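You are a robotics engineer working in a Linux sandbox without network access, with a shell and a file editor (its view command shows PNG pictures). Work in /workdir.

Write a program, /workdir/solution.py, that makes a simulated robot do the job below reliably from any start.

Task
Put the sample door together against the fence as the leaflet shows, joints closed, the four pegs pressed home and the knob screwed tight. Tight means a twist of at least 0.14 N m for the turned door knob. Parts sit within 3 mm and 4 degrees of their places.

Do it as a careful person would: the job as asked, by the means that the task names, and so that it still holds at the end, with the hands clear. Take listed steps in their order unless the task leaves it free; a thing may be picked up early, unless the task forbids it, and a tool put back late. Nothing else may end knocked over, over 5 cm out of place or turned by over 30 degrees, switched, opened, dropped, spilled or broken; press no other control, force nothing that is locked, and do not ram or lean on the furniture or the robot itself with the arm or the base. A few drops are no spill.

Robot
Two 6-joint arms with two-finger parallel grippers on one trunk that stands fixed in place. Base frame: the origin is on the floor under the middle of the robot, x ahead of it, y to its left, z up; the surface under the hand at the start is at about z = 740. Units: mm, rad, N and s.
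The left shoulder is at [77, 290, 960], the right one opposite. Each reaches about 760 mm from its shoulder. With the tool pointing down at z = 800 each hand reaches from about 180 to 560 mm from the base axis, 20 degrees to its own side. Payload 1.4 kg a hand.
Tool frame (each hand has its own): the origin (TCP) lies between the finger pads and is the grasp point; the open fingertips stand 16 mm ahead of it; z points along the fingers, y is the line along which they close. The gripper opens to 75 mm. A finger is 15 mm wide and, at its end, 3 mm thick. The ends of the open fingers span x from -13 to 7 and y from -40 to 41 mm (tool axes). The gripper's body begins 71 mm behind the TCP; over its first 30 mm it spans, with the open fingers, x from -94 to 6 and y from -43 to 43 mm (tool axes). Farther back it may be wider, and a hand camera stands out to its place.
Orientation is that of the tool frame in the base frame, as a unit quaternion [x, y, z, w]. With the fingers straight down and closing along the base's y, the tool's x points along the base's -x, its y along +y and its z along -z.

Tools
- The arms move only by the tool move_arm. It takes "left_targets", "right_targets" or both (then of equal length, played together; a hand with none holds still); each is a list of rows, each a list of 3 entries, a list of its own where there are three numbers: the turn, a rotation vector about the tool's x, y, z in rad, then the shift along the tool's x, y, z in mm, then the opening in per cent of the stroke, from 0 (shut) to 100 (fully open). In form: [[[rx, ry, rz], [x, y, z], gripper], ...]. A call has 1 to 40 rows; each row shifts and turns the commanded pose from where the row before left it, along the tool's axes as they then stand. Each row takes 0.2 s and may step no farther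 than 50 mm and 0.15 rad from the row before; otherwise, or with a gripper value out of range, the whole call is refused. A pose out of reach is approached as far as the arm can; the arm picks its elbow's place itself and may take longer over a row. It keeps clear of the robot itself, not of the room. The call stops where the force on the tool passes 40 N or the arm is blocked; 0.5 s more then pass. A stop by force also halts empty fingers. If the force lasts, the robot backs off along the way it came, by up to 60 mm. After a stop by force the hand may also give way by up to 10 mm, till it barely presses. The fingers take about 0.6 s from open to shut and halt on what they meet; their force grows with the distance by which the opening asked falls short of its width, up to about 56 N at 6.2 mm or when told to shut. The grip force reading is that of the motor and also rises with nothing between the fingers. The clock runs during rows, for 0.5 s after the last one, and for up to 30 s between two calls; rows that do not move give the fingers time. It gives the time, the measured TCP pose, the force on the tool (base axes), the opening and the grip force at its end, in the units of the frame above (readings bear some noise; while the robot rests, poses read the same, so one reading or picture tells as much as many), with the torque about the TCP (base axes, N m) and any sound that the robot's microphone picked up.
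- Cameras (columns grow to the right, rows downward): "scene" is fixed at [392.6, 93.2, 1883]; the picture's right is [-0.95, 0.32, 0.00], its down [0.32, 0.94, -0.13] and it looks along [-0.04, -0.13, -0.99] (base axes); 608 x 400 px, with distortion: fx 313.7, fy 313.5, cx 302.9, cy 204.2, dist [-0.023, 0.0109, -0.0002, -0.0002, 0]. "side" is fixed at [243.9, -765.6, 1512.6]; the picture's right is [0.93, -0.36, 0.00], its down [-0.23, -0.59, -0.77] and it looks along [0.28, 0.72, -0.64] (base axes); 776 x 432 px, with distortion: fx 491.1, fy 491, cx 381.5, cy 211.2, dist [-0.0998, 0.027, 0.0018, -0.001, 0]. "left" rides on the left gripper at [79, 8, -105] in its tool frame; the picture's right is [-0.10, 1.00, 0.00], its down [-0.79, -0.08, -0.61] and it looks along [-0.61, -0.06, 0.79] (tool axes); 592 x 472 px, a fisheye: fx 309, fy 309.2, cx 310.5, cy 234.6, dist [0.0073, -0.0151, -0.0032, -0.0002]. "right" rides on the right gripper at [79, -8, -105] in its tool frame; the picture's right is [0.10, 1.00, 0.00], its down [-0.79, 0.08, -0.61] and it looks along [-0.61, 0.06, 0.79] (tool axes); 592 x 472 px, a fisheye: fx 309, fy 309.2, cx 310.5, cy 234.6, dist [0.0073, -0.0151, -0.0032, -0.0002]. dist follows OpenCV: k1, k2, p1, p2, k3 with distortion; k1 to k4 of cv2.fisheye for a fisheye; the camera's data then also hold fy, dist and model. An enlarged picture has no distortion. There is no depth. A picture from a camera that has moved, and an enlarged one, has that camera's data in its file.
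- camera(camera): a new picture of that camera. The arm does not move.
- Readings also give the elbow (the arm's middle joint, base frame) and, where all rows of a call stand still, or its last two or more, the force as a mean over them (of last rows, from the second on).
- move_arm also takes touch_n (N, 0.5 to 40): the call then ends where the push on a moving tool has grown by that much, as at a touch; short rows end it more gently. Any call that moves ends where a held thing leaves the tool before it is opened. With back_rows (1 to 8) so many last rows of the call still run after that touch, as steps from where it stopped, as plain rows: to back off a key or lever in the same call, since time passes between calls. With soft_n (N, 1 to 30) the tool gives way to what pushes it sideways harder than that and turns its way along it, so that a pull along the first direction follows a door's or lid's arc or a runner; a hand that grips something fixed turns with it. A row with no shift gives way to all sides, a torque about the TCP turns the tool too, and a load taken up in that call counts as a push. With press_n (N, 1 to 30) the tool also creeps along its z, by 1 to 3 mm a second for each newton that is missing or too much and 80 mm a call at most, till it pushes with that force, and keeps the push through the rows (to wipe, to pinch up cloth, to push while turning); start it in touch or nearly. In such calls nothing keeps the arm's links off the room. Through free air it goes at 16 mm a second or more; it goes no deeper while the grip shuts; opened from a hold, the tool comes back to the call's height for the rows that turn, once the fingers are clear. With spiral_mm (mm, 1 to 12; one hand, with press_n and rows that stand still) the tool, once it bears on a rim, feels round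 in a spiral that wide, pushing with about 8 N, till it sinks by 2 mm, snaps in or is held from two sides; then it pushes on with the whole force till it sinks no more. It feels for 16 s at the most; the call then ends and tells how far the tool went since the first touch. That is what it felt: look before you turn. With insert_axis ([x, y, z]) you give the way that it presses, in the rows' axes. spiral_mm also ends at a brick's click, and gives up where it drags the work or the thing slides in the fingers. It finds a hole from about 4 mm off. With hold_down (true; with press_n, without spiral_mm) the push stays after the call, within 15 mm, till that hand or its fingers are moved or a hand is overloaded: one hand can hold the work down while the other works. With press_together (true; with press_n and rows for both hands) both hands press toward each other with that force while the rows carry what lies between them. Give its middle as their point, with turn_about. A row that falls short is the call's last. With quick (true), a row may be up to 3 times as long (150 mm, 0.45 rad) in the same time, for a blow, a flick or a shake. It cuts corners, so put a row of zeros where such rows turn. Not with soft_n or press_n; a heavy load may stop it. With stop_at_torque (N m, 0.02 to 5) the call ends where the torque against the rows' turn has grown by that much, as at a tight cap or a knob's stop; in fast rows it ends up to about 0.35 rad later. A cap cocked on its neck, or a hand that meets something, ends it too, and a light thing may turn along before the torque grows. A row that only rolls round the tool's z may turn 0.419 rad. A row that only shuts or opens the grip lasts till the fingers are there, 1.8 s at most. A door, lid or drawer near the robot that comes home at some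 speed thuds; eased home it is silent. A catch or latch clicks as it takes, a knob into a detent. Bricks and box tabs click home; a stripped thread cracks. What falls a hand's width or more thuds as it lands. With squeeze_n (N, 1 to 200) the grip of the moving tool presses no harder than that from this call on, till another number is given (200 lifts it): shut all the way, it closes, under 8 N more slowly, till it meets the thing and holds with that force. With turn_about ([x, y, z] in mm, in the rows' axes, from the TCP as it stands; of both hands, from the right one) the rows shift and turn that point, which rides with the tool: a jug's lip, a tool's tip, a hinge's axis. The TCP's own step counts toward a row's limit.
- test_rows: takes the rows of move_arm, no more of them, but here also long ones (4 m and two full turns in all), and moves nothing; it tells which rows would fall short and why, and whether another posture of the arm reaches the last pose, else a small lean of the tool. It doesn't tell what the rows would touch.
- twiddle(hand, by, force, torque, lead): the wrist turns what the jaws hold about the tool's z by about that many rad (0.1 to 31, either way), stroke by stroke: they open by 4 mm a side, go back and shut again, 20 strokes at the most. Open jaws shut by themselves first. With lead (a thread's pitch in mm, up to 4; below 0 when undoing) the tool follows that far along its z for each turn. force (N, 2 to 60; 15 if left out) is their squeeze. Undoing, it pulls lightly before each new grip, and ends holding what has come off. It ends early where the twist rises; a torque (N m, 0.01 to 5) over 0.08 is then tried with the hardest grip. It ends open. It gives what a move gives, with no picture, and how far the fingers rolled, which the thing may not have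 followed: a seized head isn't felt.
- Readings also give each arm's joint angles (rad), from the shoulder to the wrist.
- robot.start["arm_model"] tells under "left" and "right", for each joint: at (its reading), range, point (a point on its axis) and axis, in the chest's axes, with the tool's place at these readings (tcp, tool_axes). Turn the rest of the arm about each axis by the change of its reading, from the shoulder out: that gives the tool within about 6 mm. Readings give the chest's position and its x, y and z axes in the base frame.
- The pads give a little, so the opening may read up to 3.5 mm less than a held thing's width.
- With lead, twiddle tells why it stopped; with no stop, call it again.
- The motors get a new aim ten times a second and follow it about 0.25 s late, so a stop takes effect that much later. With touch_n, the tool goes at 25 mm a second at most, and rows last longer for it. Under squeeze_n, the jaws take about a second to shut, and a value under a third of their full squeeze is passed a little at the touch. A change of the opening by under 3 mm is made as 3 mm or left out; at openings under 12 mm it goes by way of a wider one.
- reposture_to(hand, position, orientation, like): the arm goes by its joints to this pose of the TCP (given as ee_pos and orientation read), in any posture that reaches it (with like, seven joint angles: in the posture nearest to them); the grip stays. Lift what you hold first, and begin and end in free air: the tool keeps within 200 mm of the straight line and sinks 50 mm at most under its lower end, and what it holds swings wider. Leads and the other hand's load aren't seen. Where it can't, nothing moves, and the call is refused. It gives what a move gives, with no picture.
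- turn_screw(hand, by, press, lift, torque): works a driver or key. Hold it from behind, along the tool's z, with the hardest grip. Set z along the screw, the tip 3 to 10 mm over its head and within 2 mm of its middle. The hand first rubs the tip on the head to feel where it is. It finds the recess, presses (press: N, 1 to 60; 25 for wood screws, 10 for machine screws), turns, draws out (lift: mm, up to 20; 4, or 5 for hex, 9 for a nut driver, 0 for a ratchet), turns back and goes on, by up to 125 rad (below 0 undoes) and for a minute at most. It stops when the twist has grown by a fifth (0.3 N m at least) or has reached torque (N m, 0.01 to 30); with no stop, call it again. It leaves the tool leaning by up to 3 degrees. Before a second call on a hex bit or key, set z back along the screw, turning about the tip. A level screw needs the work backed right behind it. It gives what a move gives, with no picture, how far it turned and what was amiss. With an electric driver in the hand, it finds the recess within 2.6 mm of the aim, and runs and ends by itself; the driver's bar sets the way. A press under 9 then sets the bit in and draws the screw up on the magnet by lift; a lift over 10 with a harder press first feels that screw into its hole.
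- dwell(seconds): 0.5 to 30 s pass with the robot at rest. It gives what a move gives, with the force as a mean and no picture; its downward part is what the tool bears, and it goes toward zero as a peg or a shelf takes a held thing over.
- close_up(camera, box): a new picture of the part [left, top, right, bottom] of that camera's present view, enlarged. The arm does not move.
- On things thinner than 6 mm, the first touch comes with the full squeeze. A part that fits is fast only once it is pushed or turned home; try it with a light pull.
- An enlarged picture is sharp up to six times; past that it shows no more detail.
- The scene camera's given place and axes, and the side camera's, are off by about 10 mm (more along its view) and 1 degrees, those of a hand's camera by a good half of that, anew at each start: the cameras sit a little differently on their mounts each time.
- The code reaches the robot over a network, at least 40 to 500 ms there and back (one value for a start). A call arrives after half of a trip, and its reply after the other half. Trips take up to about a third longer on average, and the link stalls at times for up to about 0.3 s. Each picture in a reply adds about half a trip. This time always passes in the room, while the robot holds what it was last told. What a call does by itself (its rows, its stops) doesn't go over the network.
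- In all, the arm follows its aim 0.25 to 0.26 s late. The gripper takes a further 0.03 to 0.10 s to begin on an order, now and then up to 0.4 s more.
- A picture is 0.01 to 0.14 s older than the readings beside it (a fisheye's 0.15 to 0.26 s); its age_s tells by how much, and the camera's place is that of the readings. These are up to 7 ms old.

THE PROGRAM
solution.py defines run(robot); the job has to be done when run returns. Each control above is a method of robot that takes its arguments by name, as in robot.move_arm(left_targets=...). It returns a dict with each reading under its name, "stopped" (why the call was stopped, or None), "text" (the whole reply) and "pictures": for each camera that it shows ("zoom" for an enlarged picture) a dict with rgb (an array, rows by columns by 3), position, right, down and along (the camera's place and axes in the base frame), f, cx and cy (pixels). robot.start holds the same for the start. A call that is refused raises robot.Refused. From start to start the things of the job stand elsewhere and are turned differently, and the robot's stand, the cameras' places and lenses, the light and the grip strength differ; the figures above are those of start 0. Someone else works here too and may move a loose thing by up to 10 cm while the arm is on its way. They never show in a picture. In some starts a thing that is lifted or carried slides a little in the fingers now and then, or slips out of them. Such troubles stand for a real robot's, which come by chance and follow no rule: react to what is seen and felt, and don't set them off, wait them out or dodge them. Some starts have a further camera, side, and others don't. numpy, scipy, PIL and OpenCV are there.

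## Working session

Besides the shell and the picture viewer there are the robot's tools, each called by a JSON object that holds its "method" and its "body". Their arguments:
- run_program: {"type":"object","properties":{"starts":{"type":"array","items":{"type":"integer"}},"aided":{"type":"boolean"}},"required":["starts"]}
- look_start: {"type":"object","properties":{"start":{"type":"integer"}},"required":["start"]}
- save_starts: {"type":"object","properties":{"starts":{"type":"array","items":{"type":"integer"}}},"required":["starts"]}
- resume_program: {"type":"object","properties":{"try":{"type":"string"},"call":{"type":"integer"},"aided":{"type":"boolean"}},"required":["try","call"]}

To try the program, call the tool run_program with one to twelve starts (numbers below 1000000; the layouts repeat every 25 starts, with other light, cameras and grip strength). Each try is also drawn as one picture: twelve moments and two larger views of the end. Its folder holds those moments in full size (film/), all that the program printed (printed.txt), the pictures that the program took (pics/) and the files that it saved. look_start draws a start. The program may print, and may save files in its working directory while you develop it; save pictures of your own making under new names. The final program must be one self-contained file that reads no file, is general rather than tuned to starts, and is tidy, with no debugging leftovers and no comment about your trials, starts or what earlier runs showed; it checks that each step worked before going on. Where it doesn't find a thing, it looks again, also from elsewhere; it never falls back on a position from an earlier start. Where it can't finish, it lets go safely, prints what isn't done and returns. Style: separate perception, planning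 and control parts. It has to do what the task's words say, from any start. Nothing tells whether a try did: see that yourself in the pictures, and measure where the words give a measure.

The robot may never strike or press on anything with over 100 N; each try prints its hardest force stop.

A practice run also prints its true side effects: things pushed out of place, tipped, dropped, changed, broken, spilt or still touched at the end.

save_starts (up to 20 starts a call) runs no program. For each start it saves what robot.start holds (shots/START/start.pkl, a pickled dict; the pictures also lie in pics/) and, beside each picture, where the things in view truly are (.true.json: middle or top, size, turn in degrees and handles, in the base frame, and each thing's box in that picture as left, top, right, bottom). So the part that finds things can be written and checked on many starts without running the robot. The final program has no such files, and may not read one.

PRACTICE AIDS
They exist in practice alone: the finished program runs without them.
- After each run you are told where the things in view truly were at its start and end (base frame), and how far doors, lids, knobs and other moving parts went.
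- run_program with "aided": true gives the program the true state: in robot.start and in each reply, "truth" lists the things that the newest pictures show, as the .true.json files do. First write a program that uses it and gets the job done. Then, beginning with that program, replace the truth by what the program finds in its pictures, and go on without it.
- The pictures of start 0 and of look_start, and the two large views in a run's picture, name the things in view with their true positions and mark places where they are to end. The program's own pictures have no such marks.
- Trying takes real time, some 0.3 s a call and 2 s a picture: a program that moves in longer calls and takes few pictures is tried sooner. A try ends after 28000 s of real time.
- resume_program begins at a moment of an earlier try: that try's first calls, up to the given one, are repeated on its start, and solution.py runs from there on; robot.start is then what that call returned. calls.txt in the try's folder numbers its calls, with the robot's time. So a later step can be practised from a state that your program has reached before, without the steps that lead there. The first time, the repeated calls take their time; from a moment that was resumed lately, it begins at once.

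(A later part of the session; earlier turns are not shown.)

```bash
cd /workdir && cat src/60_skills.py
```

```text
# ----------------------------------------------------------------------------
# Control: handling the parts
# ----------------------------------------------------------------------------

PARKED = np.array([-1.05, 0.0, 1.8, 1.3, math.pi / 2, 0.0])
LOOKOUTS = ((-40, 90, 130, 0, 0.3), (-90, 130, 100, -1.2, 0.2), (-20, 250, 90, 0, 0.3), (-20, 380, 150, 0, 0.4),
            (-140, 380, 130, 0, 0), (-140, 200, 130, 0, 0), (-140, 20, 130, 0, 0))
COARSE = spread(1.5, 1.2, 1.3, 1.5)
UNKNOWN_HEIGHT = spread(0.3, 0.01, 2, 0.03)
UP = np.array([0.0, 0.0, 1.0])
HOVER = 3.5
SLIDING_FORCE = 6.0
ON_LINE = 0.8
TIGHT = 0.2
PITCH = 0.7
PEG_SEAT = 3.0
HARDEST_PUSH = 51
SLIPPING_SQUEEZE = 32


class Worker:
    """Picks, places and pushes parts with one hand at a time, while the other keeps out of the way."""

    def __init__(self, robot):
        self.robot = robot
        self.bench = Bench(robot)
        self.arms = [Arm(robot, side) for side in ("left", "right")]
        self.planner = Planner(self.arms, self.bench)
        for arm in self.arms:
            arm.calibration = Calibration(arm.chain, self.bench.frame)

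    def lift_needed(self, arm, tool):
        """How far a tool pose has to rise till the hand, and what it holds, clear everything on the kit."""
        points = [carry(tool, finger_shape(0).corners), carry(tool, HAND.corners)]
        if arm.held:
            points.append(carry(tool @ arm.hold, arm.held.shape.corners))
        tops = [carry(part.pose, part.shape.corners)[:, 2].max() + 14 for part in self.bench.parts]
        return max([TRAVEL_HEIGHT] + tops) - np.vstack(points)[:, 2].min()

    def lift_off(self, arm):
        """Lift a held part a little. A peg that sits tight in its holder is pulled; anything else that sticks is left."""
        start = arm.tool
        in_holder = arm.held.kind == "peg" and abs(arm.load[1, 3] - HOLDER_Y) < 10
        for pull in (0, 5, 10, 15) if in_holder else (0,):
            arm.line(raised(start, 20), 7, pull * UP, arm.hold[:3, 3])
            if arm.tool[2, 3] > start[2, 3] + 9:
                return
        kind = arm.held.kind
        arm.line(start, force=NO_FORCE)
        self.let_go(arm)
        raise Trouble(f"the {kind} is stuck")

    def rise(self, arm):
        if arm.held and self.lift_needed(arm, arm.tool) > 30:
            self.lift_off(arm)
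        height = self.lift_needed(arm, arm.tool)
        if height > 5:
            high = raised(arm.tool, height)
            if arm.calibration.margins(np.array([arm.tool, high])).min() > 0.01:
                arm.line(high, pace=10)
            else:
                arm.dip(-height, TIP)

    def park(self, arm):
        if not arm.parked:
            self.rise(arm)
            arm.swing(arm.calibration.tool(PARKED, arm.play), pace=40)
            arm.parked = True

    def survey(self):
        for arm in self.arms:
            self.park(arm)
        self.bench.survey()

    def look_out(self, arm, x, y, z, yaw, tilt):
        """Look at the arm's own side of the kit from high up, or from as near to there as is easy. Gives the view."""
        side = 1 if arm.side == "left" else -1
        tools = np.array([pointing(x - 15 * step, side * (y + 10 * step), z, side * yaw, tilt + 0.05 * abs(step))
                          for step in (0, 1, -1, 2, -2, 3, -3, 4, 5)])
        arm.swing(tools[np.argmax(np.minimum(arm.calibration.margins(tools), 0.2))])
        return self.bench.look(arm)[0]

    def employ(self, arm):
        """Get a hand ready to move over the kit. The first time, it gets its bearings."""
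        for other in self.arms:
            if other is not arm:
                self.park(other)
        arm.parked = False
        if arm.mount is None:
            arm.calibration = Calibration(arm.chain, self.bench.frame)
            for lookout in LOOKOUTS[:3]:
                self.look_out(arm, *lookout)
        self.rise(arm)

    def scout(self, kind):
        """Look for a missing part with the hands' cameras."""
        for arm, lookout in itertools.product(self.arms, LOOKOUTS):
            if self.bench.missing(kind):
                self.employ(arm)
                with contextlib.suppress(Trouble):
                    self.bench.find_missing([self.look_out(arm, *lookout)])

    def travel(self, arm, tool):
        """Go over a tool pose. A load that juts out toward the leaflet is drawn back first."""
        self.employ(arm)
        jutting = carry(arm.load, arm.held.shape.corners)[:, 0].max() - KIT_HALF[0] if arm.held else 0
        if jutting > 10:
            arm.line(shifted(arm.tool, x=-jutting), pace=20)
        arm.swing(raised(tool, max(self.lift_needed(arm, tool), 15)))

    def reach_for(self, arm, part, tool):
        """Go over a tool pose, given in a part's frame, and look. Tells if the part lies as was thought."""
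        planned = grip_frame(arm, part.kind, part.pose)
        self.travel(arm, planned @ tool)
        self.bench.inspect(arm, part)
        return np.all(np.abs(gap(planned, grip_frame(arm, part.kind, part.pose))) < spread(5, 5))

    def pick(self, arm, part, grip):
        """Shut the fingers on a part under the hand, and see how they hold it."""
        arm.set_opening(grip.opening)
        arm.line(raised(grip_frame(arm, part.kind, part.pose) @ grip.tool, 22))
        if self.bench.look(arm, part)[1].shares[part] < 0.25:
            raise Trouble(f"the {part.kind} has gone from under the hand")
        frame = grip_frame(arm, part.kind, part.pose)
        if grip.opening - grip.width < 12:
            arm.settle(raised(frame @ grip.tool, 20), spread(1, 1, 2, 1.5), TIP)
        arm.line(frame @ grip.tool, pace=5)
        arm.settle(frame @ grip.tool, COARSE if part.kind in FLAT_PARTS else spread(0.9, 3, 1, 1.2))
        if part.kind in ROUND_PARTS:
            part.pose = frame
        if part.kind == "peg" and part.has_fallen:
            arm.dip(carry(arm.tool, finger_shape(0).corners)[:, 2].min() - part.bottom, TIP)
        arm.shut()
        if not grip.width - 7 < arm.opening < grip.width + 3:
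            raise Trouble(f"the fingers missed the {part.kind}")
        self.bench.parts.remove(part)
        arm.held, arm.hold = part, clamped(part.kind, inverse(arm.tool) @ part.pose)
        part.doubt = spread(1.2, 1, 0.2, 0.6) if is_level(part) else spread(3, 6)
        self.bench.look(arm)
        part.doubt = np.maximum(part.doubt, spread(1.5, 1.5))

    def take(self, part, goal, aside=False):
        """Pick a part up in a grip that serves at its goal, and give the arm; or only put it aside.

        On the way it may be drawn nearer, or set down for a new grip.
        """
        for _ in range(8):
            plan = self.planner.fetch(part, goal, aside)
            if plan is None:
                self.draw_near(part, goal)
                continue
            arm, grip, final = plan
            if arm.mount is None:
                self.employ(arm)
            elif self.reach_for(arm, part, grip.tool):
                self.pick(arm, part, grip)
                if final:
                    return arm
                self.set_down(arm, goal, aside)
                if aside:
                    return None
        raise Trouble(f"the {part.kind} doesn't stay where it is seen")

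    def draw_near(self, part, goal):
        plan = self.planner.drag(part, goal) if part.kind in ("board", "tongued stile") else None
        if plan is None:
            raise Trouble(f"no hand can take the {part.kind}")
        self.shove(part, lambda: plan[1], plan[0])

    def set_down(self, arm, goal, aside=False):
        """Put the held part on a free piece of the mat."""
        self.rise(arm)
        self.bench.look(arm)
        plan = self.planner.parking(arm, goal, aside)
        if not plan:
            raise Trouble(f"there is no free place for the {arm.held.kind}")
        arm.hold = inverse(plan[1].tool)
        self.put(arm, lambda: plan[2], spread(3, 3, 1.5, 1.5))

    def holding_at(self, arm, place):
        """The tool's pose that has the held part at a place."""
        return grip_frame(arm, arm.held.kind, place) @ inverse(arm.hold)

    def carry_to(self, arm, aim):
        """Carry the held part to over its aim, and look from there."""
        self.travel(arm, self.holding_at(arm, aim()))
        self.bench.look(arm)
        if arm.held.kind in FLAT_PARTS:
            above = self.holding_at(arm, raised(aim(), THICKNESS + 6))
            arm.line(above)
            arm.settle(above, 2 * COARSE)
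        arm.line(self.holding_at(arm, raised(aim(), HOVER + 2)), pace=6)

    def line_up(self, arm, aim, tolerance, point=(0, 0, 0)):
        """Hold a point of the part just so over its aim that a dip will end there."""
        for _ in range(3):
            self.bench.look(arm)
            lever = carry(arm.hold, point)
            target = shifted(self.holding_at(arm, aim()), *(HOVER * arm.plunge(lever)))
            if arm.is_at(target, 1.3 * tolerance, lever, dipping=True):
                return
            arm.settle(target, tolerance, lever, dipping=True)

    def put(self, arm, aim, tolerance, point=(0, 0, 0)):
        """Set the held part down on the mat. The aim is a function, as every look may correct it."""
        self.carry_to(arm, aim)
        self.line_up(arm, aim, tolerance, point)
        for _ in range(3 if arm.held.kind in FLAT_PARTS else 6):
            height = gap(aim(), arm.load)[2]
            if height > 0.6 or arm.held.kind in ROUND_PARTS:
                arm.dip(max(height + 0.6, 1.5 * (arm.held.kind in ROUND_PARTS)), arm.hold[:3, 3])
            if height - gap(aim(), arm.load)[2] < 0.4 and height < 3:
                break
        load = arm.load
        if lean_of(load) > 0.6:
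            self.let_go(arm, shifted(load, z=-Body(arm.held.kind, load).bottom), level_doubt(4, 5))
        else:
            self.let_go(arm, flat(*load[:2, 3], yaw_of(load)), level_doubt(1.5, 1))

    def let_go(self, arm, place=None, doubt=UNKNOWN_HEIGHT):
        """Open the fingers on a part that rests at a place, or else level where the hand has it, and see where it is."""
        part, load = arm.held, arm.load
        arm.held = None
        self.bench.parts.append(part)
        part.pose = place if place is not None else load if lean_of(load) > 0.6 else facing(load, yaw_of(load))
        part.doubt = doubt
        arm.set_opening(arm.opening + 2 + 2 * FINGER_ROOM)
        self.rise(arm)
        self.bench.look(arm, part)

    def withdraw(self, arm, x):
        """Draw the held part back out of the frame, turning it straight about the end that is least far in."""
        load = arm.load
        yaw = round(yaw_of(load) / math.pi) * math.pi
        behind = load[0, 3] - abs(math.sin(yaw_of(load))) * arm.held.shape.high[1]
        for place in (behind, min(x, behind)):
            arm.line(self.holding_at(arm, flat(place, load[1, 3], yaw, load[2, 3] + 0.5)), 3, NO_FORCE)
        self.bench.unsettle()

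    def get_behind(self, part, aim, face, along):
        """Set the fingers just off a face of a flat part. Gives the arm and its tool's pose in the part's frame."""
        back = flat(*np.multiply(face, 6))
        for _ in range(3):
            way = self.planner.way(part, pushers(part.kind, face, along), [part.pose @ back, aim()])
            if way is None:
                raise Trouble(f"no hand can push the {part.kind}")
            arm, grip = way
            if self.reach_for(arm, part, back @ grip.tool):
                arm.set_opening(grip.opening)
                start = part.pose @ back
                arm.line(start @ grip.tool, pace=6)
                arm.settle(start @ grip.tool, spread(1.2, 1, 1.3, 1.5), TIP)
                error = arm.error(start @ grip.tool, TIP)[:3] @ start[:3, :2]
                return arm, shifted(grip.tool, *-error * np.abs(face[::-1]))
        raise Trouble(f"the {part.kind} doesn't stay where it is seen")

    def push_along(self, arm, part, tool, place, face, limit, tolerance, force=0.0):
        """Push a part toward a place, with the tool at a pose in its frame, and note how far it should have got."""
        start, direction = part.pose, -place[:3, :2] @ face
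        arm.drive(start @ tool, place @ tool, direction, limit, tolerance, force)
        whole = gap(start, place)[:3] @ direction
        done = max(whole - arm.error(place @ tool, TIP)[:3] @ direction, 0)
        part.pose, part.doubt = blend(start, place, min(done / max(whole, 0.5), 1.2)), level_doubt(2.5, 2)
        self.bench.unsettle()

    def back_off(self, arm, part, face):
        arm.line(shifted(arm.tool, *part.pose[:3, :3] @ (6 * face[0], 6 * face[1], 4)), force=NO_FORCE)
        self.rise(arm)
        self.bench.look(arm, part)

    def guide(self, arm, part, aim, tool, face, mouth, slack):
        """Push a stile up to the tips of both tenons and over them, looking after each step. Tells if it went on well."""
        for x in (mouth - 4, mouth + 3, mouth + 7):
            if part.pose[0, 3] < mouth and abs(aim()[1, 3] - part.pose[1, 3]) > slack:
                return False
            if part.pose[0, 3] < x - 1.5:
                self.push_along(arm, part, tool, flat(x, part.pose[1, 3]), face, 3, 0.8)
                self.bench.look(arm, part)
                if part.pose[0, 3] < x - 2.5 and x > mouth or abs(yaw_of(part.pose)) > 0.025:
                    return False
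        return True

    def shove(self, part, aim, face, force=0.0, along=0, mouth=None, slack=0.0):
        """Slide a flat part over the mat to its aim, with the fingers against a face, and press it there with a force."""
        arm, tool = self.get_behind(part, aim, face, along)
        if mouth is None or self.guide(arm, part, aim, tool, face, mouth, slack):
            self.push_along(arm, part, tool, aim(), face, max(force, SLIDING_FORCE), 3.5, force)
        self.back_off(arm, part, face)

    def inch(self, part, aim, face, along=0):
        """Push a flat part by a few millimetres, bit by bit, till it is seen to be at its aim."""
        arm, tool = self.get_behind(part, aim, face, along)
        direction = -part.pose[:3, :2] @ face
        for _ in range(5):
            self.bench.look(arm, part)
            left = gap(part.pose, aim())[:3] @ direction
            if left < 0.6:
                break
            touching = arm.error(part.pose @ tool, TIP)[:3] @ direction < 0.5
            contact = inverse(part.pose) @ arm.tool if touching else tool
            self.push_along(arm, part, contact, shifted(part.pose, *direction * (0.9 * left)), face, SLIDING_FORCE, 0.6)
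        self.back_off(arm, part, face)

    def steer(self, rail, grips, place):
        """Set one end of a rail sideways to where a pose has it, by shutting the fingers round that end."""
        way = self.planner.way(rail, grips, [place])
        if way is None:
            raise Trouble("no hand can reach the end of the rail")
        arm, grip = way
        self.travel(arm, place @ grip.tool)
        arm.set_opening(grip.opening)
        arm.line(place @ grip.tool, pace=6)
        self.bench.look(arm)
        arm.settle(place @ grip.tool, np.r_[2, 0.5, spread(0, 1.5, 1.5, 2)[2:]], TIP)
        arm.set_opening(grip.width - 0.5)
        arm.set_opening(grip.opening)
        self.bench.unsettle()
        self.rise(arm)
        self.bench.look(arm, rail)

    def seek(self, arm, aim):
        """Lower the held peg till it goes into its hole, or the knob till it drops over the stud."""
        for _ in range(3):
            self.carry_to(arm, aim)
            seeker = Seeker()
            for _ in range(4):
                self.line_up(arm, lambda: shifted(aim(), *seeker.best()), spread(0.4, 5, 1.2, 1.3))
                for _ in range(2):
                    if gap(aim(), arm.load)[2] > -2.5:
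                        arm.dip(gap(aim(), arm.load)[2] + 4, arm.hold[:3, 3])
                if arm.held.kind == "peg" and self.sink(arm, aim()) > 5.5:
                    return
                eye = self.bench.look(arm)[0].pose[:3, 3]
                foot, rim = arm.held.pose[:3, 3], aim()[:3, 3]
                if arm.held.kind == "knob" and foot[2] < rim[2] - 2.2:
                    return
                touching = eye + (foot - eye) * (eye[2] - rim[2]) / (eye[2] - foot[2])
                arm.hold = inverse(arm.tool) @ shifted(arm.load, *(touching - foot))
                seeker.missed((touching - rim)[:2])
                arm.dip(-HOVER, arm.hold[:3, 3])
        raise Trouble(f"the {arm.held.kind} doesn't find its seat")

    def sink(self, arm, hole):
        """Let the held peg down its hole with a light push. Gives how deep it has gone."""
        force = 0.0
        while force < 9 and arm.load[2, 3] > PEG_SEAT + 0.5:
            height = arm.load[2, 3]
            target = self.holding_at(arm, pose((*hole[:2, 3], max(height - 4, PEG_SEAT - 2))))
            arm.line(target, 2, -force * UP, arm.hold[:3, 3])
            if arm.load[2, 3] > height - 1.5:
                force += 4
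        arm.relax()
        return hole[2, 3] - arm.load[2, 3]

    def press(self, arm, snaps):
        """Press the held peg harder and harder till more snaps than these have been heard, or the robot stops the push.

        A push that leans away from the shoulder bends the soft wrist less. What is still too much for it is given as
        a short thrust.
        """
        joints, point = arm.joints, carry(arm.hold, (0, 0, (THICKNESS - PEG_SEAT) / 2))
        outward, steady = rotation((0, 0, arm.calibration.bearing(arm.load))), NO_FORCE
        with contextlib.suppress(Trouble):
            for force in itertools.takewhile(lambda _: arm.snaps == snaps, range(9, HARDEST_PUSH + 1, 3)):
                pushes = [outward @ (share, 0, -1) * force for share in (0.05, 0.1, 0.15, 0.2)]
                bearable = [push for push in pushes if arm.can_push(joints, push, point)]
                if bearable:
                    steady = bearable[0]
                    arm.push(joints, steady, point)
                else:
                    arm.thrust(joints, steady, pushes[-1], point)
        arm.push(joints, NO_FORCE, point)
        self.bench.unsettle()

    def start_thread(self, arm, stud):
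        """Set the held knob on the stud and turn it with a push, so that its thread takes."""
        tool = flat(0, 0, -heading(inverse(arm.hold))) @ inverse(arm.hold)
        first, last = self.planner.sweep(arm, stud(), tool)
        arm.hold = inverse(flat(0, 0, first - arm.calibration.bearing(stud())) @ tool)
        self.seek(arm, stud)
        arm.line(arm.tool, force=-4 * UP, point=arm.hold[:3, 3])
        arm.orbit(arm.tool, arm.load[:3, 3], last - first, force=-8 * UP)
        arm.relax()
        self.bench.unsettle()
        self.bench.look(arm)
        if arm.load[2, 3] > STUD_TOP - 4:
            raise Trouble("the knob hasn't gone down over the stud")
        self.let_go(arm)

    def close_on(self, arm, knob, stud, tool, squeeze):
        """Look at the knob between the open fingers, and shut them on it."""
        knob.pose, knob.doubt = pose((*stud()[:2, 3], knob.pose[2, 3])), spread(0.7, 0.01, 1.5, 0.03)
        self.bench.unsettle()
        self.bench.look(arm, knob)
        arm.settle(facing(knob.pose, heading(arm.tool)) @ tool, spread(1, 10, 1.3, 1.5))
        arm.shut(squeeze)
        if not 24 < arm.opening < 34:
            raise Trouble("the fingers missed the knob")

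    def screw(self, arm, knob, stud, grip):
        """Screw the knob down, stroke by stroke, in a grip that slips once it is tight.

        A first stroke with open fingers shows how much of the twist comes from the arm's own friction.
        """
        first, last = self.planner.sweep(arm, knob.pose, grip.tool)
        self.travel(arm, facing(knob.pose, first) @ grip.tool)
        arm.set_opening(grip.opening)
        self.bench.look(arm)
        arm.line(facing(knob.pose, first) @ grip.tool, pace=5)
        arm.orbit(facing(knob.pose, first) @ grip.tool, knob.pose[:3, 3], last - first)
        friction, squeeze, tight_strokes = arm.twist, SLIPPING_SQUEEZE, 0
        for _ in range(math.ceil(12 * math.tau / (first - last))):
            arm.orbit(facing(knob.pose, last) @ grip.tool, knob.pose[:3, 3], first - last)
            self.close_on(arm, knob, stud, grip.tool, squeeze)
            push = 6 if knob.pose[2, 3] > STUD_TOP - 7.5 else 2
            arm.orbit(arm.tool, knob.pose[:3, 3], last - first, PITCH * (last - first) / math.tau, -push * UP)
            tight_strokes = tight_strokes + 1 if arm.twist - friction > TIGHT else 0
            if not tight_strokes and knob.pose[2, 3] < THICKNESS + 1 and arm.twist - friction > TIGHT / 2:
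                squeeze += 6
            arm.relax()
            arm.set_opening(grip.opening)
            if tight_strokes == 2:
                break
        self.bench.unsettle()
        self.rise(arm)
        self.bench.look(arm, knob)
        if tight_strokes < 2 or knob.pose[2, 3] > THICKNESS + 2:
            raise Trouble("the knob hasn't come tight on its seat")

    def recover(self):
        """After trouble, get both hands empty and clear of the parts."""
        self.bench.stale = True
        for arm in (arm for arm in self.arms if not arm.parked):
            if arm.held and arm.is_shut:
                arm.held.pose, arm.held.doubt = arm.load, UNKNOWN_HEIGHT
                self.bench.parts += [arm.held] * bool(arm.held.bottom < ground(self.bench.bodies, arm.held.middle))
                arm.held = None
            if arm.held:
                self.unload(arm)
            else:
                arm.relax()
                arm.set_opening(arm.opening + 10)
            self.rise(arm)

    def unload(self, arm):
        """Let go of a part safely: where it is if it stands on something, else on a free piece of the mat."""
        arm.relax()
        part = arm.held
        part.pose = arm.load
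        clear = part.bottom - float(ground(self.bench.bodies, part.middle))
        if clear > 2:
            try:
                return self.set_down(arm, Goal([], usual_grips(part.kind)), aside=True)
            except Trouble:
                if not arm.held or arm.is_shut:
                    raise
            part.pose = arm.load
            arm.line(raised(arm.tool, float(ground(self.bench.bodies, part.middle)) - part.bottom), force=NO_FORCE)
        return self.let_go(arm)
```

```bash
cd /workdir && cat src/70_job.py
```

```text
# ----------------------------------------------------------------------------
# The job
# ----------------------------------------------------------------------------

TRIES = 8


class Job:
    """Does whatever the bench shows to be next in the leaflet's order, till nothing is left."""

    def __init__(self, robot):
        self.worker = Worker(robot)
        self.bench = self.worker.bench
        self.door = Door(self.bench)
        self.begun = set()
        self.tries = collections.Counter()
        self.pushes = collections.Counter()
        self.silent = collections.Counter()
        self.closed_at = None
        self.tight = False

    def next_step(self):
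        """What isn't done yet, and the method with its arguments that does it; None when the door is finished."""
        filled, strays = self.door.filled(), self.door.strays()
        empty = next((slot for slot in SLOTS if slot not in filled), None)
        short = self.short_slots(filled)
        holes = [] if empty else [functools.partial(self.door.hole, slot, side, filled[slot]) for slot, side in HOLES]
        pegged = [self.door.standing_at("peg", hole()) in self.bench.ties for hole in holes]
        wanted = empty.kind if empty else "knob" if all(pegged) else "peg"
        if strays and (short or [part.kind for part in strays] != [wanted]):
            return f"clearing the {strays[0].kind} out of the way", self.clear, strays[0]
        upcoming = TONGUED if TONGUED in filled and filled[TONGUED].pose[0, 3] < TONGUED.mouth - 10 else empty
        crooked = set(short) <= {upcoming} and self.crooked_rail(upcoming, filled)
        if crooked:
            return f"squaring the rails for {upcoming.name}", self.square, crooked, filled[crooked]
        if short:
            last = list(filled)[-1]
            slot = next((slot for slot in short if slot in RAILS and last is not TONGUED), last)
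            return f"pushing {slot.name} home", self.push_home, slot, filled[slot]
        if not empty and abs(filled[TONGUED].pose[1, 3]) > (1.2 if self.tight else 2.5):
            return "squaring the door", self.shift, filled[TONGUED], lambda: 0.0
        if empty:
            return f"laying {empty.name}", self.lay, empty
        if not all(pegged):
            number = pegged.index(False)
            return f"pressing peg {number + 1} home", self.fit_peg, holes[number], filled[HOLES[number][0]]
        if not self.tight:
            return "screwing the knob tight", self.fit_knob, functools.partial(self.door.stud, filled[TONGUED])
        return None

    def short_slots(self, filled):
        """The slots whose parts have yet to be pushed home.

        The tongued stile takes all others along. It is closed by a firm push, and again if it has given since.
        """
        if TONGUED in filled and filled[TONGUED].pose[0, 3] > TONGUED.mouth:
            return [TONGUED] if self.closed_at is None or filled[TONGUED].pose[0, 3] < self.closed_at - 0.9 else []
        return [slot for slot, part in filled.items() if slot.lacking(part) > 2.5]

    def crooked_rail(self, slot, filled):
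        """The rail whose rear tenon has to be set right before a slot's part can come in; None if both will do."""
        if slot not in (*BOARDS, TONGUED):
            return None
        outward = [(self.door.tenon(rail, filled[rail], -1)[1] - filled[GROOVED].pose[1, 3]) * side - HOLE_Y
                   for rail, side in zip(RAILS, both(1))]
        narrowest, widest, skew = (-1.2, 1.2, 2.5) if slot is TONGUED else (-2.5, 6, 3.5)
        if narrowest < sum(outward) < widest and abs(outward[1] - outward[0]) / 2 < skew:
            return None
        return RAILS[np.argmax(np.abs(outward))]

    def choose(self, kind, goal):
        """The loose part of a kind to take next: one that is in the way, else the nearest that a hand can take."""
        if not any(part.kind == kind for part in self.door.loose()):
            self.worker.survey()
            self.worker.scout(kind)
        strays = self.door.strays()

        def rank(part):
            awkward = part.has_fallen or part.bottom < -5 or not is_level(part)
            return part not in strays, awkward, round(part.middle[0] / 20), -abs(part.middle[1])
        parts = sorted((part for part in self.door.loose() if part.kind == kind), key=rank)
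        if not parts:
            raise Trouble(f"no loose {kind} is to be seen")
        return next((part for part in parts if len(parts) == 1 or self.worker.planner.fetch(part, goal)), parts[0])

    def clear(self, part):
        self.worker.take(part, Goal([], usual_grips(part.kind)), aside=True)

    def lay(self, slot, part=None):
        """Set a part down at the entry of its slot. One that has got stuck on its way in is drawn back first."""
        arm = self.worker.take(part or self.choose(slot.kind, slot.goal), slot.goal)
        if part and arm.load[0, 3] > slot.entry[0, 3] + 2:
            self.worker.withdraw(arm, slot.entry[0, 3])
        self.pushes[slot] = 0
        tolerance = spread(1.5, 1.5, 1.2, 1) if slot in BOARDS else np.r_[1.5, 0.6, spread(0, 0.7, 1.2, 1)[2:]]
        point = (-slot.rear * 99, 1, 0) if slot in RAILS else (0, 0, 0)
        self.worker.put(arm, lambda: self.door.entry(slot), tolerance, point)

    def push_home(self, slot, part):
        """Push a part home, more firmly each time. A rail that is caught at its mortise is set straight first.

        A part that stays short after all that is laid anew.
        """
        tries = self.pushes[slot]
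        self.pushes[slot] += 1
        inside = part.pose[0, 3] > slot.mouth + 12
        if tries >= (5 if inside or slot is TONGUED else 3) and slot.lacking(part) > 2.5 and not self.door.pegged:
            self.lay(slot, part)
        elif slot is TONGUED:
            self.close(part, tries)
        else:
            if tries and slot in RAILS and not inside:
                place = self.door.straight(slot, part) @ flat(0, -0.7 * tries)
                self.worker.steer(part, shoulder_grips(-slot.rear), place)
            hanging = math.copysign(55, yaw_of(part.pose)) if slot in BOARDS and abs(yaw_of(part.pose)) > 0.045 else 0
            self.worker.shove(part, lambda: self.door.home(slot, part), slot.rear_face, min(3 + 4 * tries, 12), hanging)
        if slot.lacking(part) <= 2.5:
            self.pushes[slot] = 0
            filled = self.door.filled()
            for held in RAILS if slot is TONGUED else {slot} & {*BOARDS}:
                self.bench.tie(filled[held], filled[GROOVED], filled[GROOVED].pose @ inverse(GROOVED.place) @ held.place)

    def close(self, stile, tries):
        """Line the tongued stile up and push it over the tenons. If one end hangs back, that end is pushed level first."""
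        line = functools.partial(self.door.middle_line, TONGUED)
        if stile.pose[0, 3] < TONGUED.mouth + 4 and abs(line() - stile.pose[1, 3]) > ON_LINE / (2 if tries else 1):
            self.shift(stile, line)
        x, yaw = stile.pose[0, 3], yaw_of(stile.pose)
        if abs(yaw) > 0.02 and TONGUED.mouth - 3 < x < TONGUED.place[0, 3] - 4:
            aim = flat(x + HOLE_Y * abs(yaw) + 2, stile.pose[1, 3])
            self.worker.shove(stile, lambda: aim, TONGUED.rear_face, 4.0, math.copysign(80, yaw))
            return
        self.worker.shove(stile, lambda: self.door.home(TONGUED, stile), TONGUED.rear_face, 8.0,
                          mouth=TONGUED.mouth if x < TONGUED.mouth + 4 else None, slack=ON_LINE * (1.5 + 0.4 * tries))
        if TONGUED.lacking(stile) <= 2:
            self.closed_at = min(stile.pose[0, 3], TONGUED.place[0, 3] + 0.3)

    def shift(self, stile, line):
        """Push the tongued stile by one of its ends till its middle lies on a line."""
        face = (0, 1 if stile.pose[1, 3] > line() else -1)
        self.worker.inch(stile, lambda: shifted(stile.pose, y=line() - stile.pose[1, 3]), face)

    def square(self, slot, rail):
        self.worker.steer(rail, tenon_grips(slot.rear), self.door.straight(slot, rail))

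    def fit_peg(self, hole, stile):
        """A peg is home once it has been heard to snap in. If it stays high, the frame is closed again first."""
        goal = Goal([hole(), raised(hole(), PEG_SEAT - THICKNESS)], usual_grips("peg"))
        standing = self.door.standing_at("peg", hole())
        peg = standing or self.choose("peg", goal)
        arm = self.worker.take(peg, goal)
        snaps = arm.snaps
        if standing:
            self.worker.sink(arm, hole())
        else:
            self.worker.seek(arm, hole)
        self.door.pegged = self.door.filled()
        self.bench.built_in.update([peg, *self.door.pegged.values()])
        self.worker.press(arm, snaps)
        height = max(arm.load[2, 3], PEG_SEAT)
        self.worker.let_go(arm, pose((*hole()[:2, 3], height)))
        if arm.snaps == snaps:
            if height > PEG_SEAT + 3:
                self.closed_at = None
                raise Trouble("the peg sticks in its hole")
            self.silent[peg] += 1
            if self.silent[peg] < 3:
                raise Trouble("the peg hasn't snapped in")
            print(f"While {self.task}: it is down as far as it goes, but it wasn't heard to snap in.")
        self.bench.tie(peg, stile, raised(hole(), PEG_SEAT - THICKNESS))

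    def fit_knob(self, stud):
        goal = Goal([raised(stud(), -8)], round_grips("knob", (TURNING_TILT,)))
        knob = self.door.standing_at("knob", stud())
        if knob is None:
            knob = self.choose("knob", goal)
            self.worker.start_thread(self.worker.take(knob, goal), stud)
        self.bench.built_in.add(knob)
        grip = goal.grips[0]
        arm = max(self.worker.arms, key=lambda arm: np.subtract(*self.worker.planner.sweep(arm, knob.pose, grip.tool))
                  - 0.8 * arm.parked)
        self.worker.screw(arm, knob, stud, grip)
        self.tight, self.closed_at = True, None

    def advance(self):
        """Do the next step. Tells if there was none left."""
        if self.bench.stale:
            self.worker.survey()
        step = self.next_step()
        if step is None:
            return True
        self.task, method, *arguments = step
        if self.task not in self.begun:
            self.begun.add(self.task)
            self.tries.clear()
        self.tries[self.task] += 1
        method(*arguments)
        return False

    def run(self):
        self.task = "finding the parts"
        for _ in range(120):
            try:
                if self.advance():
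                    self.worker.survey()
                    if self.next_step() is None:
                        print("The door is finished.")
                        return
            except Trouble as trouble:
                print(f"While {self.task}: {trouble}.")
                self.tries["trouble"] += 0.4
                with contextlib.suppress(Trouble):
                    self.worker.recover()
            if max(self.tries.values(), default=0) > TRIES:
                break
        print(f"Not done: {self.task} and the steps after it.")
        with contextlib.suppress(Trouble):
            self.worker.recover()
            for arm in self.worker.arms:
                self.worker.park(arm)


def run(robot):
    Job(robot).run()
```

```bash
cd /workdir && sed -n 150,436p src/30_vision.py
```

```text
    """The likeliest nudge that lays points on high values of their maps (cross-entropy search)."""
    random = np.random.default_rng(0)
    prior = np.linalg.inv(covariance)
    step, cloud = np.zeros(6), covariance
    for size in (900, 400, 300, 200, 200, 150, 150):
        change = nudge(pose(pivot), step) @ pose(-pivot)
        moved = carry(change if sign > 0 else inverse(change), points)
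        slopes = sign * view.slopes(moved) @ motion(moved, pivot + step[:3])
        trials = random.multivariate_normal(np.zeros(6), cloud, size)
        offsets = (trials @ slopes.reshape(-1, 6).T).reshape(size, -1, 2)
        blur = float(np.clip(0.25 * offsets.std(axis=0).mean(), 0.6, 8))
        pixels = view.pixels(moved) + offsets
        score = np.zeros(size)
        for index in np.unique(layer):
            chosen = pixels[:, layer == index]
            values = sample(cv2.GaussianBlur(maps[index], (0, 0), blur), chosen)
            score += np.where(view.shows(chosen, 0), values, 0.5).sum(axis=1)
        steps = step + trials
        score = score / len(points) - 0.002 * np.einsum("ni,ij,nj->n", steps, prior, steps)
        elite = steps[np.argsort(-score)[:max(15, size // 20)]]
        step, cloud = elite.mean(axis=0), 1.3 * np.cov(elite.T) + 0.1 * cloud
    return step


def thinned(groups, count):
    """Indices of about count points from each of several boolean selections."""
    random = np.random.default_rng(0)
    return np.concatenate([random.permutation(np.flatnonzero(group))[:count] for group in groups])


def place_camera(view, bodies):
    """Move the camera roughly to where the colours of the picture match the bodies."""
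    points, owner, material = view.grid(bodies, np.zeros(2), view.size, 9000)
    fixed = np.isin(owner, [index for index, body in enumerate(bodies) if body not in view.riders])
    wood = fixed & (material < FELT)
    chosen = thinned([wood, fixed & (material == FELT)], 600)
    if wood.sum() > 20:
        hidden = view.belief[BLACK] * 0.5
        maps = {kind: view.belief[kind] + hidden for kind in range(BLACK)}
        step = best_step(view, points[chosen], maps, material[chosen], view.pose[:3, 3], view.covariance, -1)
        view.move(nudge(view.pose, step))


def surroundings(view, bodies, body, border, count=2500):
    """Points on a body and round its outline as the view has them, and which are which."""
    outline = view.pixels(carry(body.pose, body.shape.points))
    points, owner, material = view.grid(bodies, outline.min(axis=0) - border, outline.max(axis=0) + border, count)
    own = body.shape.solids[0].material
    index = bodies.index(body)
    if not len(points):
        return points, np.zeros(0, bool), np.zeros(0, bool)
    rim, nearest = cKDTree(outline).query(view.pixels(points))
    hiding = [i for i, other in enumerate(bodies) if other.kind in ("fingers", "palm")]
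    around = (owner != index) & (material != own) & (rim < border) & ~np.isin(owner, hiding)
    eye = view.pose[:3, 3]
    depth = np.linalg.norm(carry(body.pose, body.shape.points[nearest]) - eye, axis=1)
    points = np.where(around[:, None], eye + unit(points - eye) * depth[:, None], points)
    return points, (owner == index) & (material == own), around


def pixel_doubt(view, points, pivot, covariance):
    slopes = view.slopes(points) @ motion(points, pivot)
    return float(np.sqrt(np.median(np.einsum("nik,kl,nil->n", slopes, covariance, slopes))))


def place_body(view, bodies, body):
    """Roughly the pose in which the picture shows a doubtful body's colour."""
    covariance = body.covariance
    corners = carry(body.pose, body.shape.points)
    corners = corners[view.shows(view.pixels(corners))]
    doubt = pixel_doubt(view, corners, body.pose[:3, 3], covariance) if len(corners) > 10 else 0
    if doubt < 2:
        return body.pose
    points, inside, around = surroundings(view, bodies, body, float(np.clip(1.5 * doubt, 6, 25)))
    if inside.sum() <= 20:
        return body.pose
    chosen = thinned([inside, around], 350)
    belief = view.belief[body.shape.solids[0].material]
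    return nudge(body.pose, best_step(view, points[chosen], [1 - belief, belief], inside[chosen].astype(int),
                                      body.pose[:3, 3], covariance, 1))


def standing_out(view, bodies, body):
    """By how much more a body's colour shows on it than round it, from 0 to 1; None if it is out of sight."""
    points, inside, around = surroundings(view, bodies, body, 7, 1500)
    if inside.sum() < 12:
        return None
    belief = sample(view.belief[body.shape.solids[0].material], view.pixels(points))
    return float(max(0.0, belief[inside].mean() - belief[around].sum() / max(around.sum(), 1)))


def expected_tone(bodies, eye, rays):
    """The tone, distance and material that rays should meet."""
    reach, owner, material, normal = cast(bodies, eye, rays)
    light = 0.5 + 0.5 * np.clip(normal[:, 2], 0, 1)
    for index in np.unique(owner[material <= CEDAR]):
        chosen = np.flatnonzero(owner == index)
        spots = eye + rays[chosen] * reach[chosen, None] + 0.4 * normal[chosen]
        covered = depth_in(bodies[index], spots[None] + np.array([[[0, 0, 4]], [[0, 0, 8.5]]])).max(axis=0) > 0
        light[chosen[covered]] = 0.25
    tone = LIT_TONES[material]
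    tone[:, 0] += np.log(light)
    return tone, reach, material


def in_the_dark(view, bodies, peg):
    """The points of a peg that can't be made out: before a hole, or in the shade of the fingers that hold it."""
    rims = np.vstack([carry(body.pose, body.shape.points[body.shape.marked]) for body in bodies])
    apart = cKDTree(view.pixels(rims)).query(view.pixels(carry(peg.pose, peg.shape.points)))[0]
    return (apart < 8) | ((peg.shape.points[:, 2] > 20) & (peg in view.riders))


class Edges:
    """The points of the bodies' edges that a view should show, with the step in tone across each."""

    def __init__(self, view, bodies, wanted):
        eye = view.pose[:3, 3]
        found = []
        for index, body in enumerate(bodies):
            if body in wanted:
                points = carry(body.pose, body.shape.points)
                ahead = (points - eye) @ view.pose[:3, 2] > 20
                plain = ~in_the_dark(view, bodies, body) if body.kind == "peg" else True
                chosen = np.flatnonzero(view.shows(view.pixels(points), 6) & ahead & plain)
                found.append((np.full(len(chosen), index), body.shape.points[chosen], points[chosen],
                              body.shape.tangents[chosen] @ body.pose[:3, :3].T, body.shape.marked[chosen],
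                              body.shape.telling[chosen]))
        owner, local, points, tangents, marked, telling = (np.concatenate(column) for column in zip(*found))
        sight = points - eye
        distance = np.linalg.norm(sight, axis=1)
        across = np.cross(unit(sight), tangents)
        near = cast(bodies, eye, unit(sight))[0] > distance - 1.5
        keep = near & (np.linalg.norm(across, axis=1) > 0.25)
        owner, local, sight, across, distance, marked, telling = (
            column[keep] for column in (owner, local, sight, unit(across), distance, marked, telling))
        (tone_a, reach_a, kind_a), (tone_b, reach_b, kind_b) = (
            expected_tone(bodies, eye, unit(sight + side * across)) for side in (0.25, -0.25))
        self.contrast = tone_a - tone_b
        strength = np.linalg.norm(self.contrast, axis=1)
        self.unsigned = marked | ((np.maximum(kind_a, kind_b) >= STEEL) & (kind_a != BLACK) & (kind_b != BLACK))
        self.strength = np.where(self.unsigned, 0.4, strength)
        slack = np.array([4.0 if body.kind in ROUND_PARTS else 1.5 for body in bodies])[owner]
        keep = (np.abs(np.minimum(reach_a, reach_b) - distance) < slack) & (marked | (strength > 0.12))
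        keep &= (kind_a != BLACK) | (kind_b != BLACK)
        self.owner, self.local, self.across = owner[keep], local[keep], across[keep]
        self.contrast, self.unsigned, self.strength = self.contrast[keep], self.unsigned[keep], self.strength[keep]
        self.telling = telling[keep]

    def points(self, bodies):
        points = np.empty_like(self.local)
        for index in np.unique(self.owner):
            points[self.owner == index] = carry(bodies[index].pose, self.local[self.owner == index])
        return points

    def agreement(self, view, points):
        """How well the picture's tone steps as the edges should, if they lie at these points: from 0 to 1 each."""
        pixels = view.pixels(points)
        normal = 1.2 * unit(view.pixels(points + 0.1 * self.across) - pixels)
        step = sample(view.tone, pixels + normal) - sample(view.tone, pixels - normal)
        fitting = np.where(self.unsigned, np.linalg.norm(step, axis=-1), (step * unit(self.contrast)).sum(axis=-1))
        return np.clip(fitting / (0.5 * self.strength), 0, 1) * view.shows(pixels)

    def match(self, view, points, radius):
        """For each point: pixels per mm across its edge, how far off the picture's edge lies, and if one is there."""
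        slopes = view.slopes(points)
        sight = points - view.pose[:3, 3]
        along = unit(np.einsum("nij,nj->ni", slopes, np.cross(self.across, sight)))
        normal = along[:, ::-1] * (-1, 1)
        normal *= np.sign(np.einsum("ni,nij,nj->n", normal, slopes, self.across))[:, None]
        steps = np.arange(-radius - 1, radius + 1.01, 0.5)
        lines = view.pixels(points)[:, None] + steps[:, None] * normal[:, None]
        tone, colour = (np.gradient(sum(sample(image, lines + side * along[:, None]) for side in (-1, 0, 1)), axis=1)
                        * 2 / 3 for image in (view.tone, view.smooth))
        steep = np.linalg.norm(colour, axis=2)
        fitting = np.where(self.unsigned[:, None], 0.7 * np.linalg.norm(tone, axis=2),
                           np.einsum("nki,ni->nk", tone, unit(self.contrast)))
        peak = (steep[:, 1:-1] >= steep[:, :-2]) & (steep[:, 1:-1] > steep[:, 2:])
        merit = np.minimum(fitting[:, 1:-1], 0.25 * self.strength[:, None]) * np.exp(-(steps[1:-1] / radius) ** 2)
        best = np.where(peak, merit, 0).argmax(axis=1) + 1
        rows = np.arange(len(best))
        before, top, after = steep[rows, best - 1], steep[rows, best], steep[rows, best + 1]
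        offset = steps[best] + 0.25 * (before - after) / np.minimum(before - 2 * top + after, -1e-6)
        there = peak[rows, best - 1] & (fitting[rows, best] > 0.015 + 0.04 * self.strength)
        return np.einsum("ni,nij->nj", normal, slopes), np.clip(offset, -radius - 1, radius + 1), there


def slide(view, bodies, body):
    """By how much to shift a body along its length so that the edges across it are met better."""
    size = body.shape.high - body.shape.low
    axis = body.pose[:3, size.argmax()]
    if axis @ body.covariance[:3, :3] @ axis < 0.25:
        return np.zeros(3)
    edges = Edges(view, bodies, [body])
    crossing = np.abs(edges.across @ axis) > 0.2
    shifts = np.linspace(-1, 1, 161) * (6 + 0.1 * size.max())
    scores = edges.agreement(view, edges.points(bodies) + shifts[:, None, None] * axis)[:, crossing].sum(axis=1)
    return shifts[scores.argmax()] * axis * (scores.max() > 1.15 * scores[np.abs(shifts) < 1].max() + 1)


class Fit:
    """Moves the camera and the doubtful bodies till their edges lie on the picture's.

    Afterwards it holds the camera's covariance, each moved body's doubt, and for each body how
    many edge points it has in view, the share that was met and the evidence that they add up to.
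    """

    def __init__(self, view, bodies, wanted, priors, radii=(7, 4, 2.5, 2)):
        free = [body for body in wanted if body.doubt is not None]
        self.priors = priors = dict(priors)
        information = block_diag(*(np.linalg.inv(item.covariance) for item in [view] + free))
        for turn, radius in enumerate(radii):
            if turn % 2 == 0:
                edges = Edges(view, bodies, wanted)
            points = edges.points(bodies)
            gain, offset, there = edges.match(view, points, radius)
            rows = np.zeros((len(points), len(information)))
            fixed = np.isin(edges.owner, [i for i, body in enumerate(bodies) if body not in view.riders])
            rows[fixed, :6] = -np.einsum("ni,nij->nj", gain[fixed], motion(points[fixed], view.pose[:3, 3]))
            for slot, body in enumerate(free, 1):
                own = edges.owner == bodies.index(body)
                rows[own, 6 * slot:6 * slot + 6] = np.einsum("ni,nij->nj", gain[own], motion(points[own], body.pose[:3, 3]))
            drift = np.concatenate([gap(priors.get(item, item.pose), item.pose) for item in [view] + free])
            step = np.zeros(len(information))
            for width in np.geomspace(radius / 2, radius / 4, 6):
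                weight = there * np.minimum(edges.strength / 0.6, 1) / (1 + ((offset - rows @ step) / width) ** 2) ** 2
                normal = rows.T @ (rows * weight[:, None]) / EDGE_NOISE ** 2 + information
                step = np.linalg.solve(normal, rows.T @ (weight * offset) / EDGE_NOISE ** 2 - information @ drift)
            for slot, item in enumerate([view] + free):
                priors.setdefault(item, item.pose)
                if slot:
                    item.pose = nudge(item.pose, step[6 * slot:6 * slot + 6])
            change = view.move(nudge(view.pose, step[:6]))
            priors.update({rider: change @ priors[rider] for rider in view.riders if rider in priors})
        covariance = np.linalg.inv(normal)
        met = there & (np.abs(offset - rows @ step) < 0.8)
        self.covariance = covariance[:6, :6]
        axes = block_diag(np.eye(6), *(body.axes for body in free))
        self.doubts = dict(zip(free, np.sqrt(np.diag(axes.T @ covariance @ axes)).reshape(-1, 6)[1:]))
        self.counts = {body: int((edges.owner == bodies.index(body)).sum()) for body in wanted}
        self.shares = {body: met[edges.owner == bodies.index(body)].sum() / max(self.counts[body], 1) for body in wanted}
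        votes = np.where(met, 1, -0.5) * np.where(edges.telling, 4, 1)
        self.evidence = {body: votes[edges.owner == bodies.index(body)].sum() for body in wanted}
        self.count = int(fixed.sum())
        self.share = met[fixed].sum() / max(self.count, 1)
        self.poses = {body: body.pose for body in wanted}

    def beats(self, other, body):
        return self.evidence[body] > other.evidence[body] + 3 + 0.02 * other.counts[body]


def fit_alone(view, bodies, body, prior):
    """Fit one body to a view whose camera is known: from where it is, from where its colour shows and from farther
    along its length. A later fit is kept if it is clearly the better one."""
    def attempt(start, centre, rival=None):
        body.pose = start
        fit = Fit(view, bodies, [body], {body: centre}, (4, 3, 2.5, 2))
        kept = fit if rival is None or fit.beats(rival, body) else rival
        body.pose = kept.poses[body]
        return kept

    covariance, view.covariance = view.covariance, FIXED_CAMERA
    best = attempt(body.pose, prior)
    if best.shares[body] < WELL_MET:
        body.pose = prior
        best = attempt(place_body(view, bodies, body), prior, best)
    shift = slide(view, bodies, body)
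    if shift.any():
        best = attempt(shifted(body.pose, *shift), shifted(prior, *shift), best)
    view.covariance = covariance
    return best


def hand_bodies(tool, opening):
    return [Body("fingers", tool, shape=finger_shape(round(opening * 4) / 4)), Body("palm", tool)]


def fit_mount(picture, mount, covariance, opening, felt):
    """Where a hand's camera truly sits in the tool's frame, judged by the outline of the fingers."""
    view = View(picture, mount, covariance)
    bodies = hand_bodies(np.eye(4), opening)
    view.balance([], felt)
    points, inside, around = surroundings(view, bodies, bodies[0], 22, 9000)
    chosen = thinned([inside, around], 600)
    maps = [1 - view.belief[BLACK], view.belief[BLACK]]
    view.move(nudge(mount, best_step(view, points[chosen], maps, inside[chosen].astype(int),
                                     mount[:3, 3], covariance, -1)))
    return view, Fit(view, bodies, bodies[:1], {view: mount})
```

```bash
cd /workdir && cat dev/jumps.py | head -40; python3 dev/jumps.py 037 039 041 042 2>&1 | cut -c1-200 | head -50
```

```text
import re,sys,glob,numpy as np
for d in sorted(sum((glob.glob(f'/workdir/runs/{p}_start*') for p in sys.argv[1:]),[])):
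    known=None; out=[]
    for l in open(d+'/log.txt'):
        n=l.split(']')[0][1:]
        if '] survey' in l and known is None:
            known=[(k,np.array([float(x) for x in s.split()])) for k,s in re.findall(r'(\w+)\(([^)]*)\)',l)]
        m=re.search(r'\] inspect (\w+)(?: stile)? \(([^)]*)\)',l)
        if m and known:
            p=np.array([float(x) for x in m[2].split()]); k=m[1][:7]
            if abs(p[1])>150 or k in('knob',):
                c=[q for kk,q in known if kk==k]
                if c:
                    q=min(c,key=lambda q:np.linalg.norm(q[:2]-p[:2]))
                    if np.linalg.norm(q[:2]-p[:2])>15: out.append(f'[{n}]{k}{p[[0,1,3]].round()}<-{q[[0,1,3]].round()}')
        if 'TROUBLE' in l and ("isn't where" in l or 'gone' in l or "doesn't show" in l) and '] pick' not in l: out.append(f'[{n}]'+l.split('TROUBLE')[1].strip()[:30])
    print(d[-12:],' '.join(out[:7]))
037_start101 [142]board[-107.  300.   -2.]<-[-37. 305.   0.] [286]board[  8. 401.  36.]<-[ 36. 305.   0.] [475]peg[ -39. -152.   25.]<-[   5. -375.    0.]
037_start102 [247]board[ 80. 307.  -0.]<-[110. 305.  -0.] [259]board[ 56. 308.  -0.]<-[ 35. 306.  -0.] [485]the peg isn't where it was [504]the peg isn't where it was [513]the peg isn't where it was [
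037_start103 [260]board[ 80. 305.  -1.]<-[110. 306.  -0.] [270]board[ 62. 304.  -1.]<-[ 35. 306.   0.] [512]peg[  17. -185.   18.]<-[   5. -375.    0.] [554]peg[  16. -183.   17.]<-[   5. -375.    0.]
037_start104 [245]board[ 81. 305.  -0.]<-[109. 306.  -0.] [255]board[ 55. 306.  -1.]<-[ 35. 306.  -0.] [283]board[-23. 268. 180.]<-[-39. 306.  -0.] [431]the peg isn't where it was [440]the peg isn't w
037_start105 [267]board[-121.  154.    0.]<-[-39. 306.  -0.]
037_start106 [140]board[-122.  271.    0.]<-[-107.  208.   -6.] [281]board[ 93. 307.   0.]<-[110. 306.   0.] [291]the kit doesn't show as expect [293]the kit doesn't show as expect [297]the kit doesn'
037_start108 [209]board[-122.  273.   -0.]<-[-38. 306.  -0.] [341]board[ 80. 306.   0.]<-[110. 306.  -0.] [532]peg[  17. -179.    4.]<-[   5. -375.    0.] [572]peg[  16. -180.    4.]<-[   5. -375.    
037_start112 [284]board[ 78. 305.  -1.]<-[110. 305.  -0.] [294]board[ 52. 304.  -2.]<-[ 36. 305.  -0.] [536]peg[  -2. -180.   23.]<-[   5. -375.    0.] [579]peg[  -1. -180.   24.]<-[   5. -375.    0.]
037_start113 [279]board[-120.  240.  180.]<-[-39. 305.  -0.]
037_start115 [83]rail[  55. -286.   -0.]<-[  39. -280.   -0.] [85]rail[  55. -285.   -0.]<-[  39. -280.   -0.] [257]board[-119.  271.   -0.]<-[-180.  215.   -1.] [397]board[ 69. 304.  -1.]<-[ 35. 305.
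037_start119 [281]board[ 82. 306.   0.]<-[110. 306.  -0.] [290]board[ 67. 308.   1.]<-[ 36. 306.   0.] [386]tongued[-121. -269.    0.]<-[-146. -385.  -13.] [636]peg[ 15. 183. -18.]<-[   5. -375.    0.
037_start123 [276]board[-121.  209.  180.]<-[-38. 306.  -0.] [410]the peg isn't where it was [419]the peg isn't where it was
039_start104 [251]board[ 79. 305.  -0.]<-[109. 306.  -0.] [263]board[ 52. 305.  -1.]<-[ 35. 306.  -0.]
039_start108 [168]board[-120.  271.   -1.]<-[-38. 306.  -0.] [271]board[ -7. 234.   1.]<-[-38. 306.  -0.] [320]board[ 80. 305.   0.]<-[110. 306.  -0.] [341]board[ 88. 305.   0.]<-[110. 306.  -0.] [352
039_start112 [135]board[-123.  181. -180.]<-[-112.  305.   -0.] [296]board[ 80. 306.  -2.]<-[110. 305.  -0.] [305]board[ 64. 307.  -3.]<-[ 36. 305.  -0.] [523]peg[ -21. -152.   28.]<-[   5. -375.    0
039_start207 [269]board[ 94. 306.   0.]<-[110. 299.  -0.] [280]board[ 76. 305.   2.]<-[110. 299.  -0.] [293]board[ 61. 304.   3.]<-[ 36. 299.   0.] [444]peg[  40. -210.    1.]<-[  43. -375.    0.] [46
039_start210 
039_start216 [273]board[105. 322.  -1.]<-[110. 306.  -0.] [275]the board isn't where it was
039_start217 [263]board[ 93. 305.   0.]<-[109. 306.  -0.] [272]board[ 75. 305.   2.]<-[109. 306.  -0.] [282]board[ 58. 304.   2.]<-[ 35. 306.  -0.] [299]board[ 56. 304.   2.]<-[ 35. 306.  -0.] [320]bo
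039_start218 [272]board[ 83. 306.   0.]<-[109. 306.  -0.] [285]board[ 60. 307.   1.]<-[ 35. 306.   0.]
039_start220 [273]the kit doesn't show as expect [276]the kit doesn't show as expect [280]the kit doesn't show as expect [298]the kit doesn't show as expect [301]the kit doesn't show as expect [305]th
039_start221 
039_start222 [227]board[-119.  241.    0.]<-[-142.  248. -151.] [288]board[ 68. 305.  -0.]<-[ 35. 305.  -0.] [297]board[ 52. 305.  -1.]<-[ 35. 305.  -0.]
039_start224 
041_start207 
041_start210 [361]tongued[ -24. -300.  -90.]<-[-124. -352.   -2.] [363]tongued[ -25. -304.  -90.]<-[-124. -352.   -2.] [413]tongued[  20. -177.  -90.]<-[-124. -352.   -2.] [415]tongued[  20. -177.  -9
041_start220 
041_start221 [266]board[ 64. 304.   1.]<-[ 36. 306.   0.]
041_start224 
041_start301 [276]the board isn't where it was [285]board[-41. 204. -89.]<-[-40. 306.  -0.] [309]board[-82. 242. 180.]<-[-40. 306.  -0.] [368]board[ 85. 306.   0.]<-[110. 306.  -0.]
041_start305 [560]peg[ -66. -394.    7.]<-[   5. -375.    0.] [562]peg[ -66. -395.    8.]<-[   5. -375.    0.] [594]peg[ -46. -407.   92.]<-[   5. -375.    0.] [634]peg[ -57. -151.    2.]<-[   5. -375
041_start308 [191]board[-122.  271.    0.]<-[-38. 306.  -0.] [340]board[ 60. 303.  -0.]<-[ 36. 306.  -0.]
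041_start312 [154]board[-123.  211. -180.]<-[-114.  305.   -0.] [292]board[ -8. 222.   0.]<-[ 35. 306.  -0.] [587]peg[ -20. -151.   28.]<-[   5. -375.    0.] [758]knob[-121.  -93.   42.]<-[ -27. -338.
041_start315 
041_start319 [231]board[-64. 241.   0.]<-[-39. 306.  -0.] [327]board[ 65. 305.   1.]<-[ 35. 306.  -0.]
041_start323 [497]peg[ -39. -151.   33.]<-[   5. -375.    0.]
042_start401 [255]board[-119.  211.    0.]<-[-39. 305.  -0.] [317]board[ 82. 306.  -0.]<-[110. 305.  -0.]
042_start402 [336]tongued[-118. -178.   -0.]<-[-143. -293.  176.]
042_start407 
042_start409 
042_start410 
042_start412 [136]board[-122.  211.  180.]<-[-114.  305.   -0.] [773]knob[-120.  -92.   42.]<-[ -27. -338.    0.]
042_start414 [135]board[-122.  271. -180.]<-[-136.  234.  -21.]
042_start415 [137]board[-119.  271.   -0.]<-[-180.  215.   -1.]
042_start417 
042_start419 [297]board[ 64. 307.   0.]<-[ 35. 306.  -0.] [379]tongued[-121. -270.    0.]<-[-148. -385.  -13.]
042_start420 
042_start421 [268]board[ 61. 304.  -0.]<-[ 36. 305.  -0.]
```

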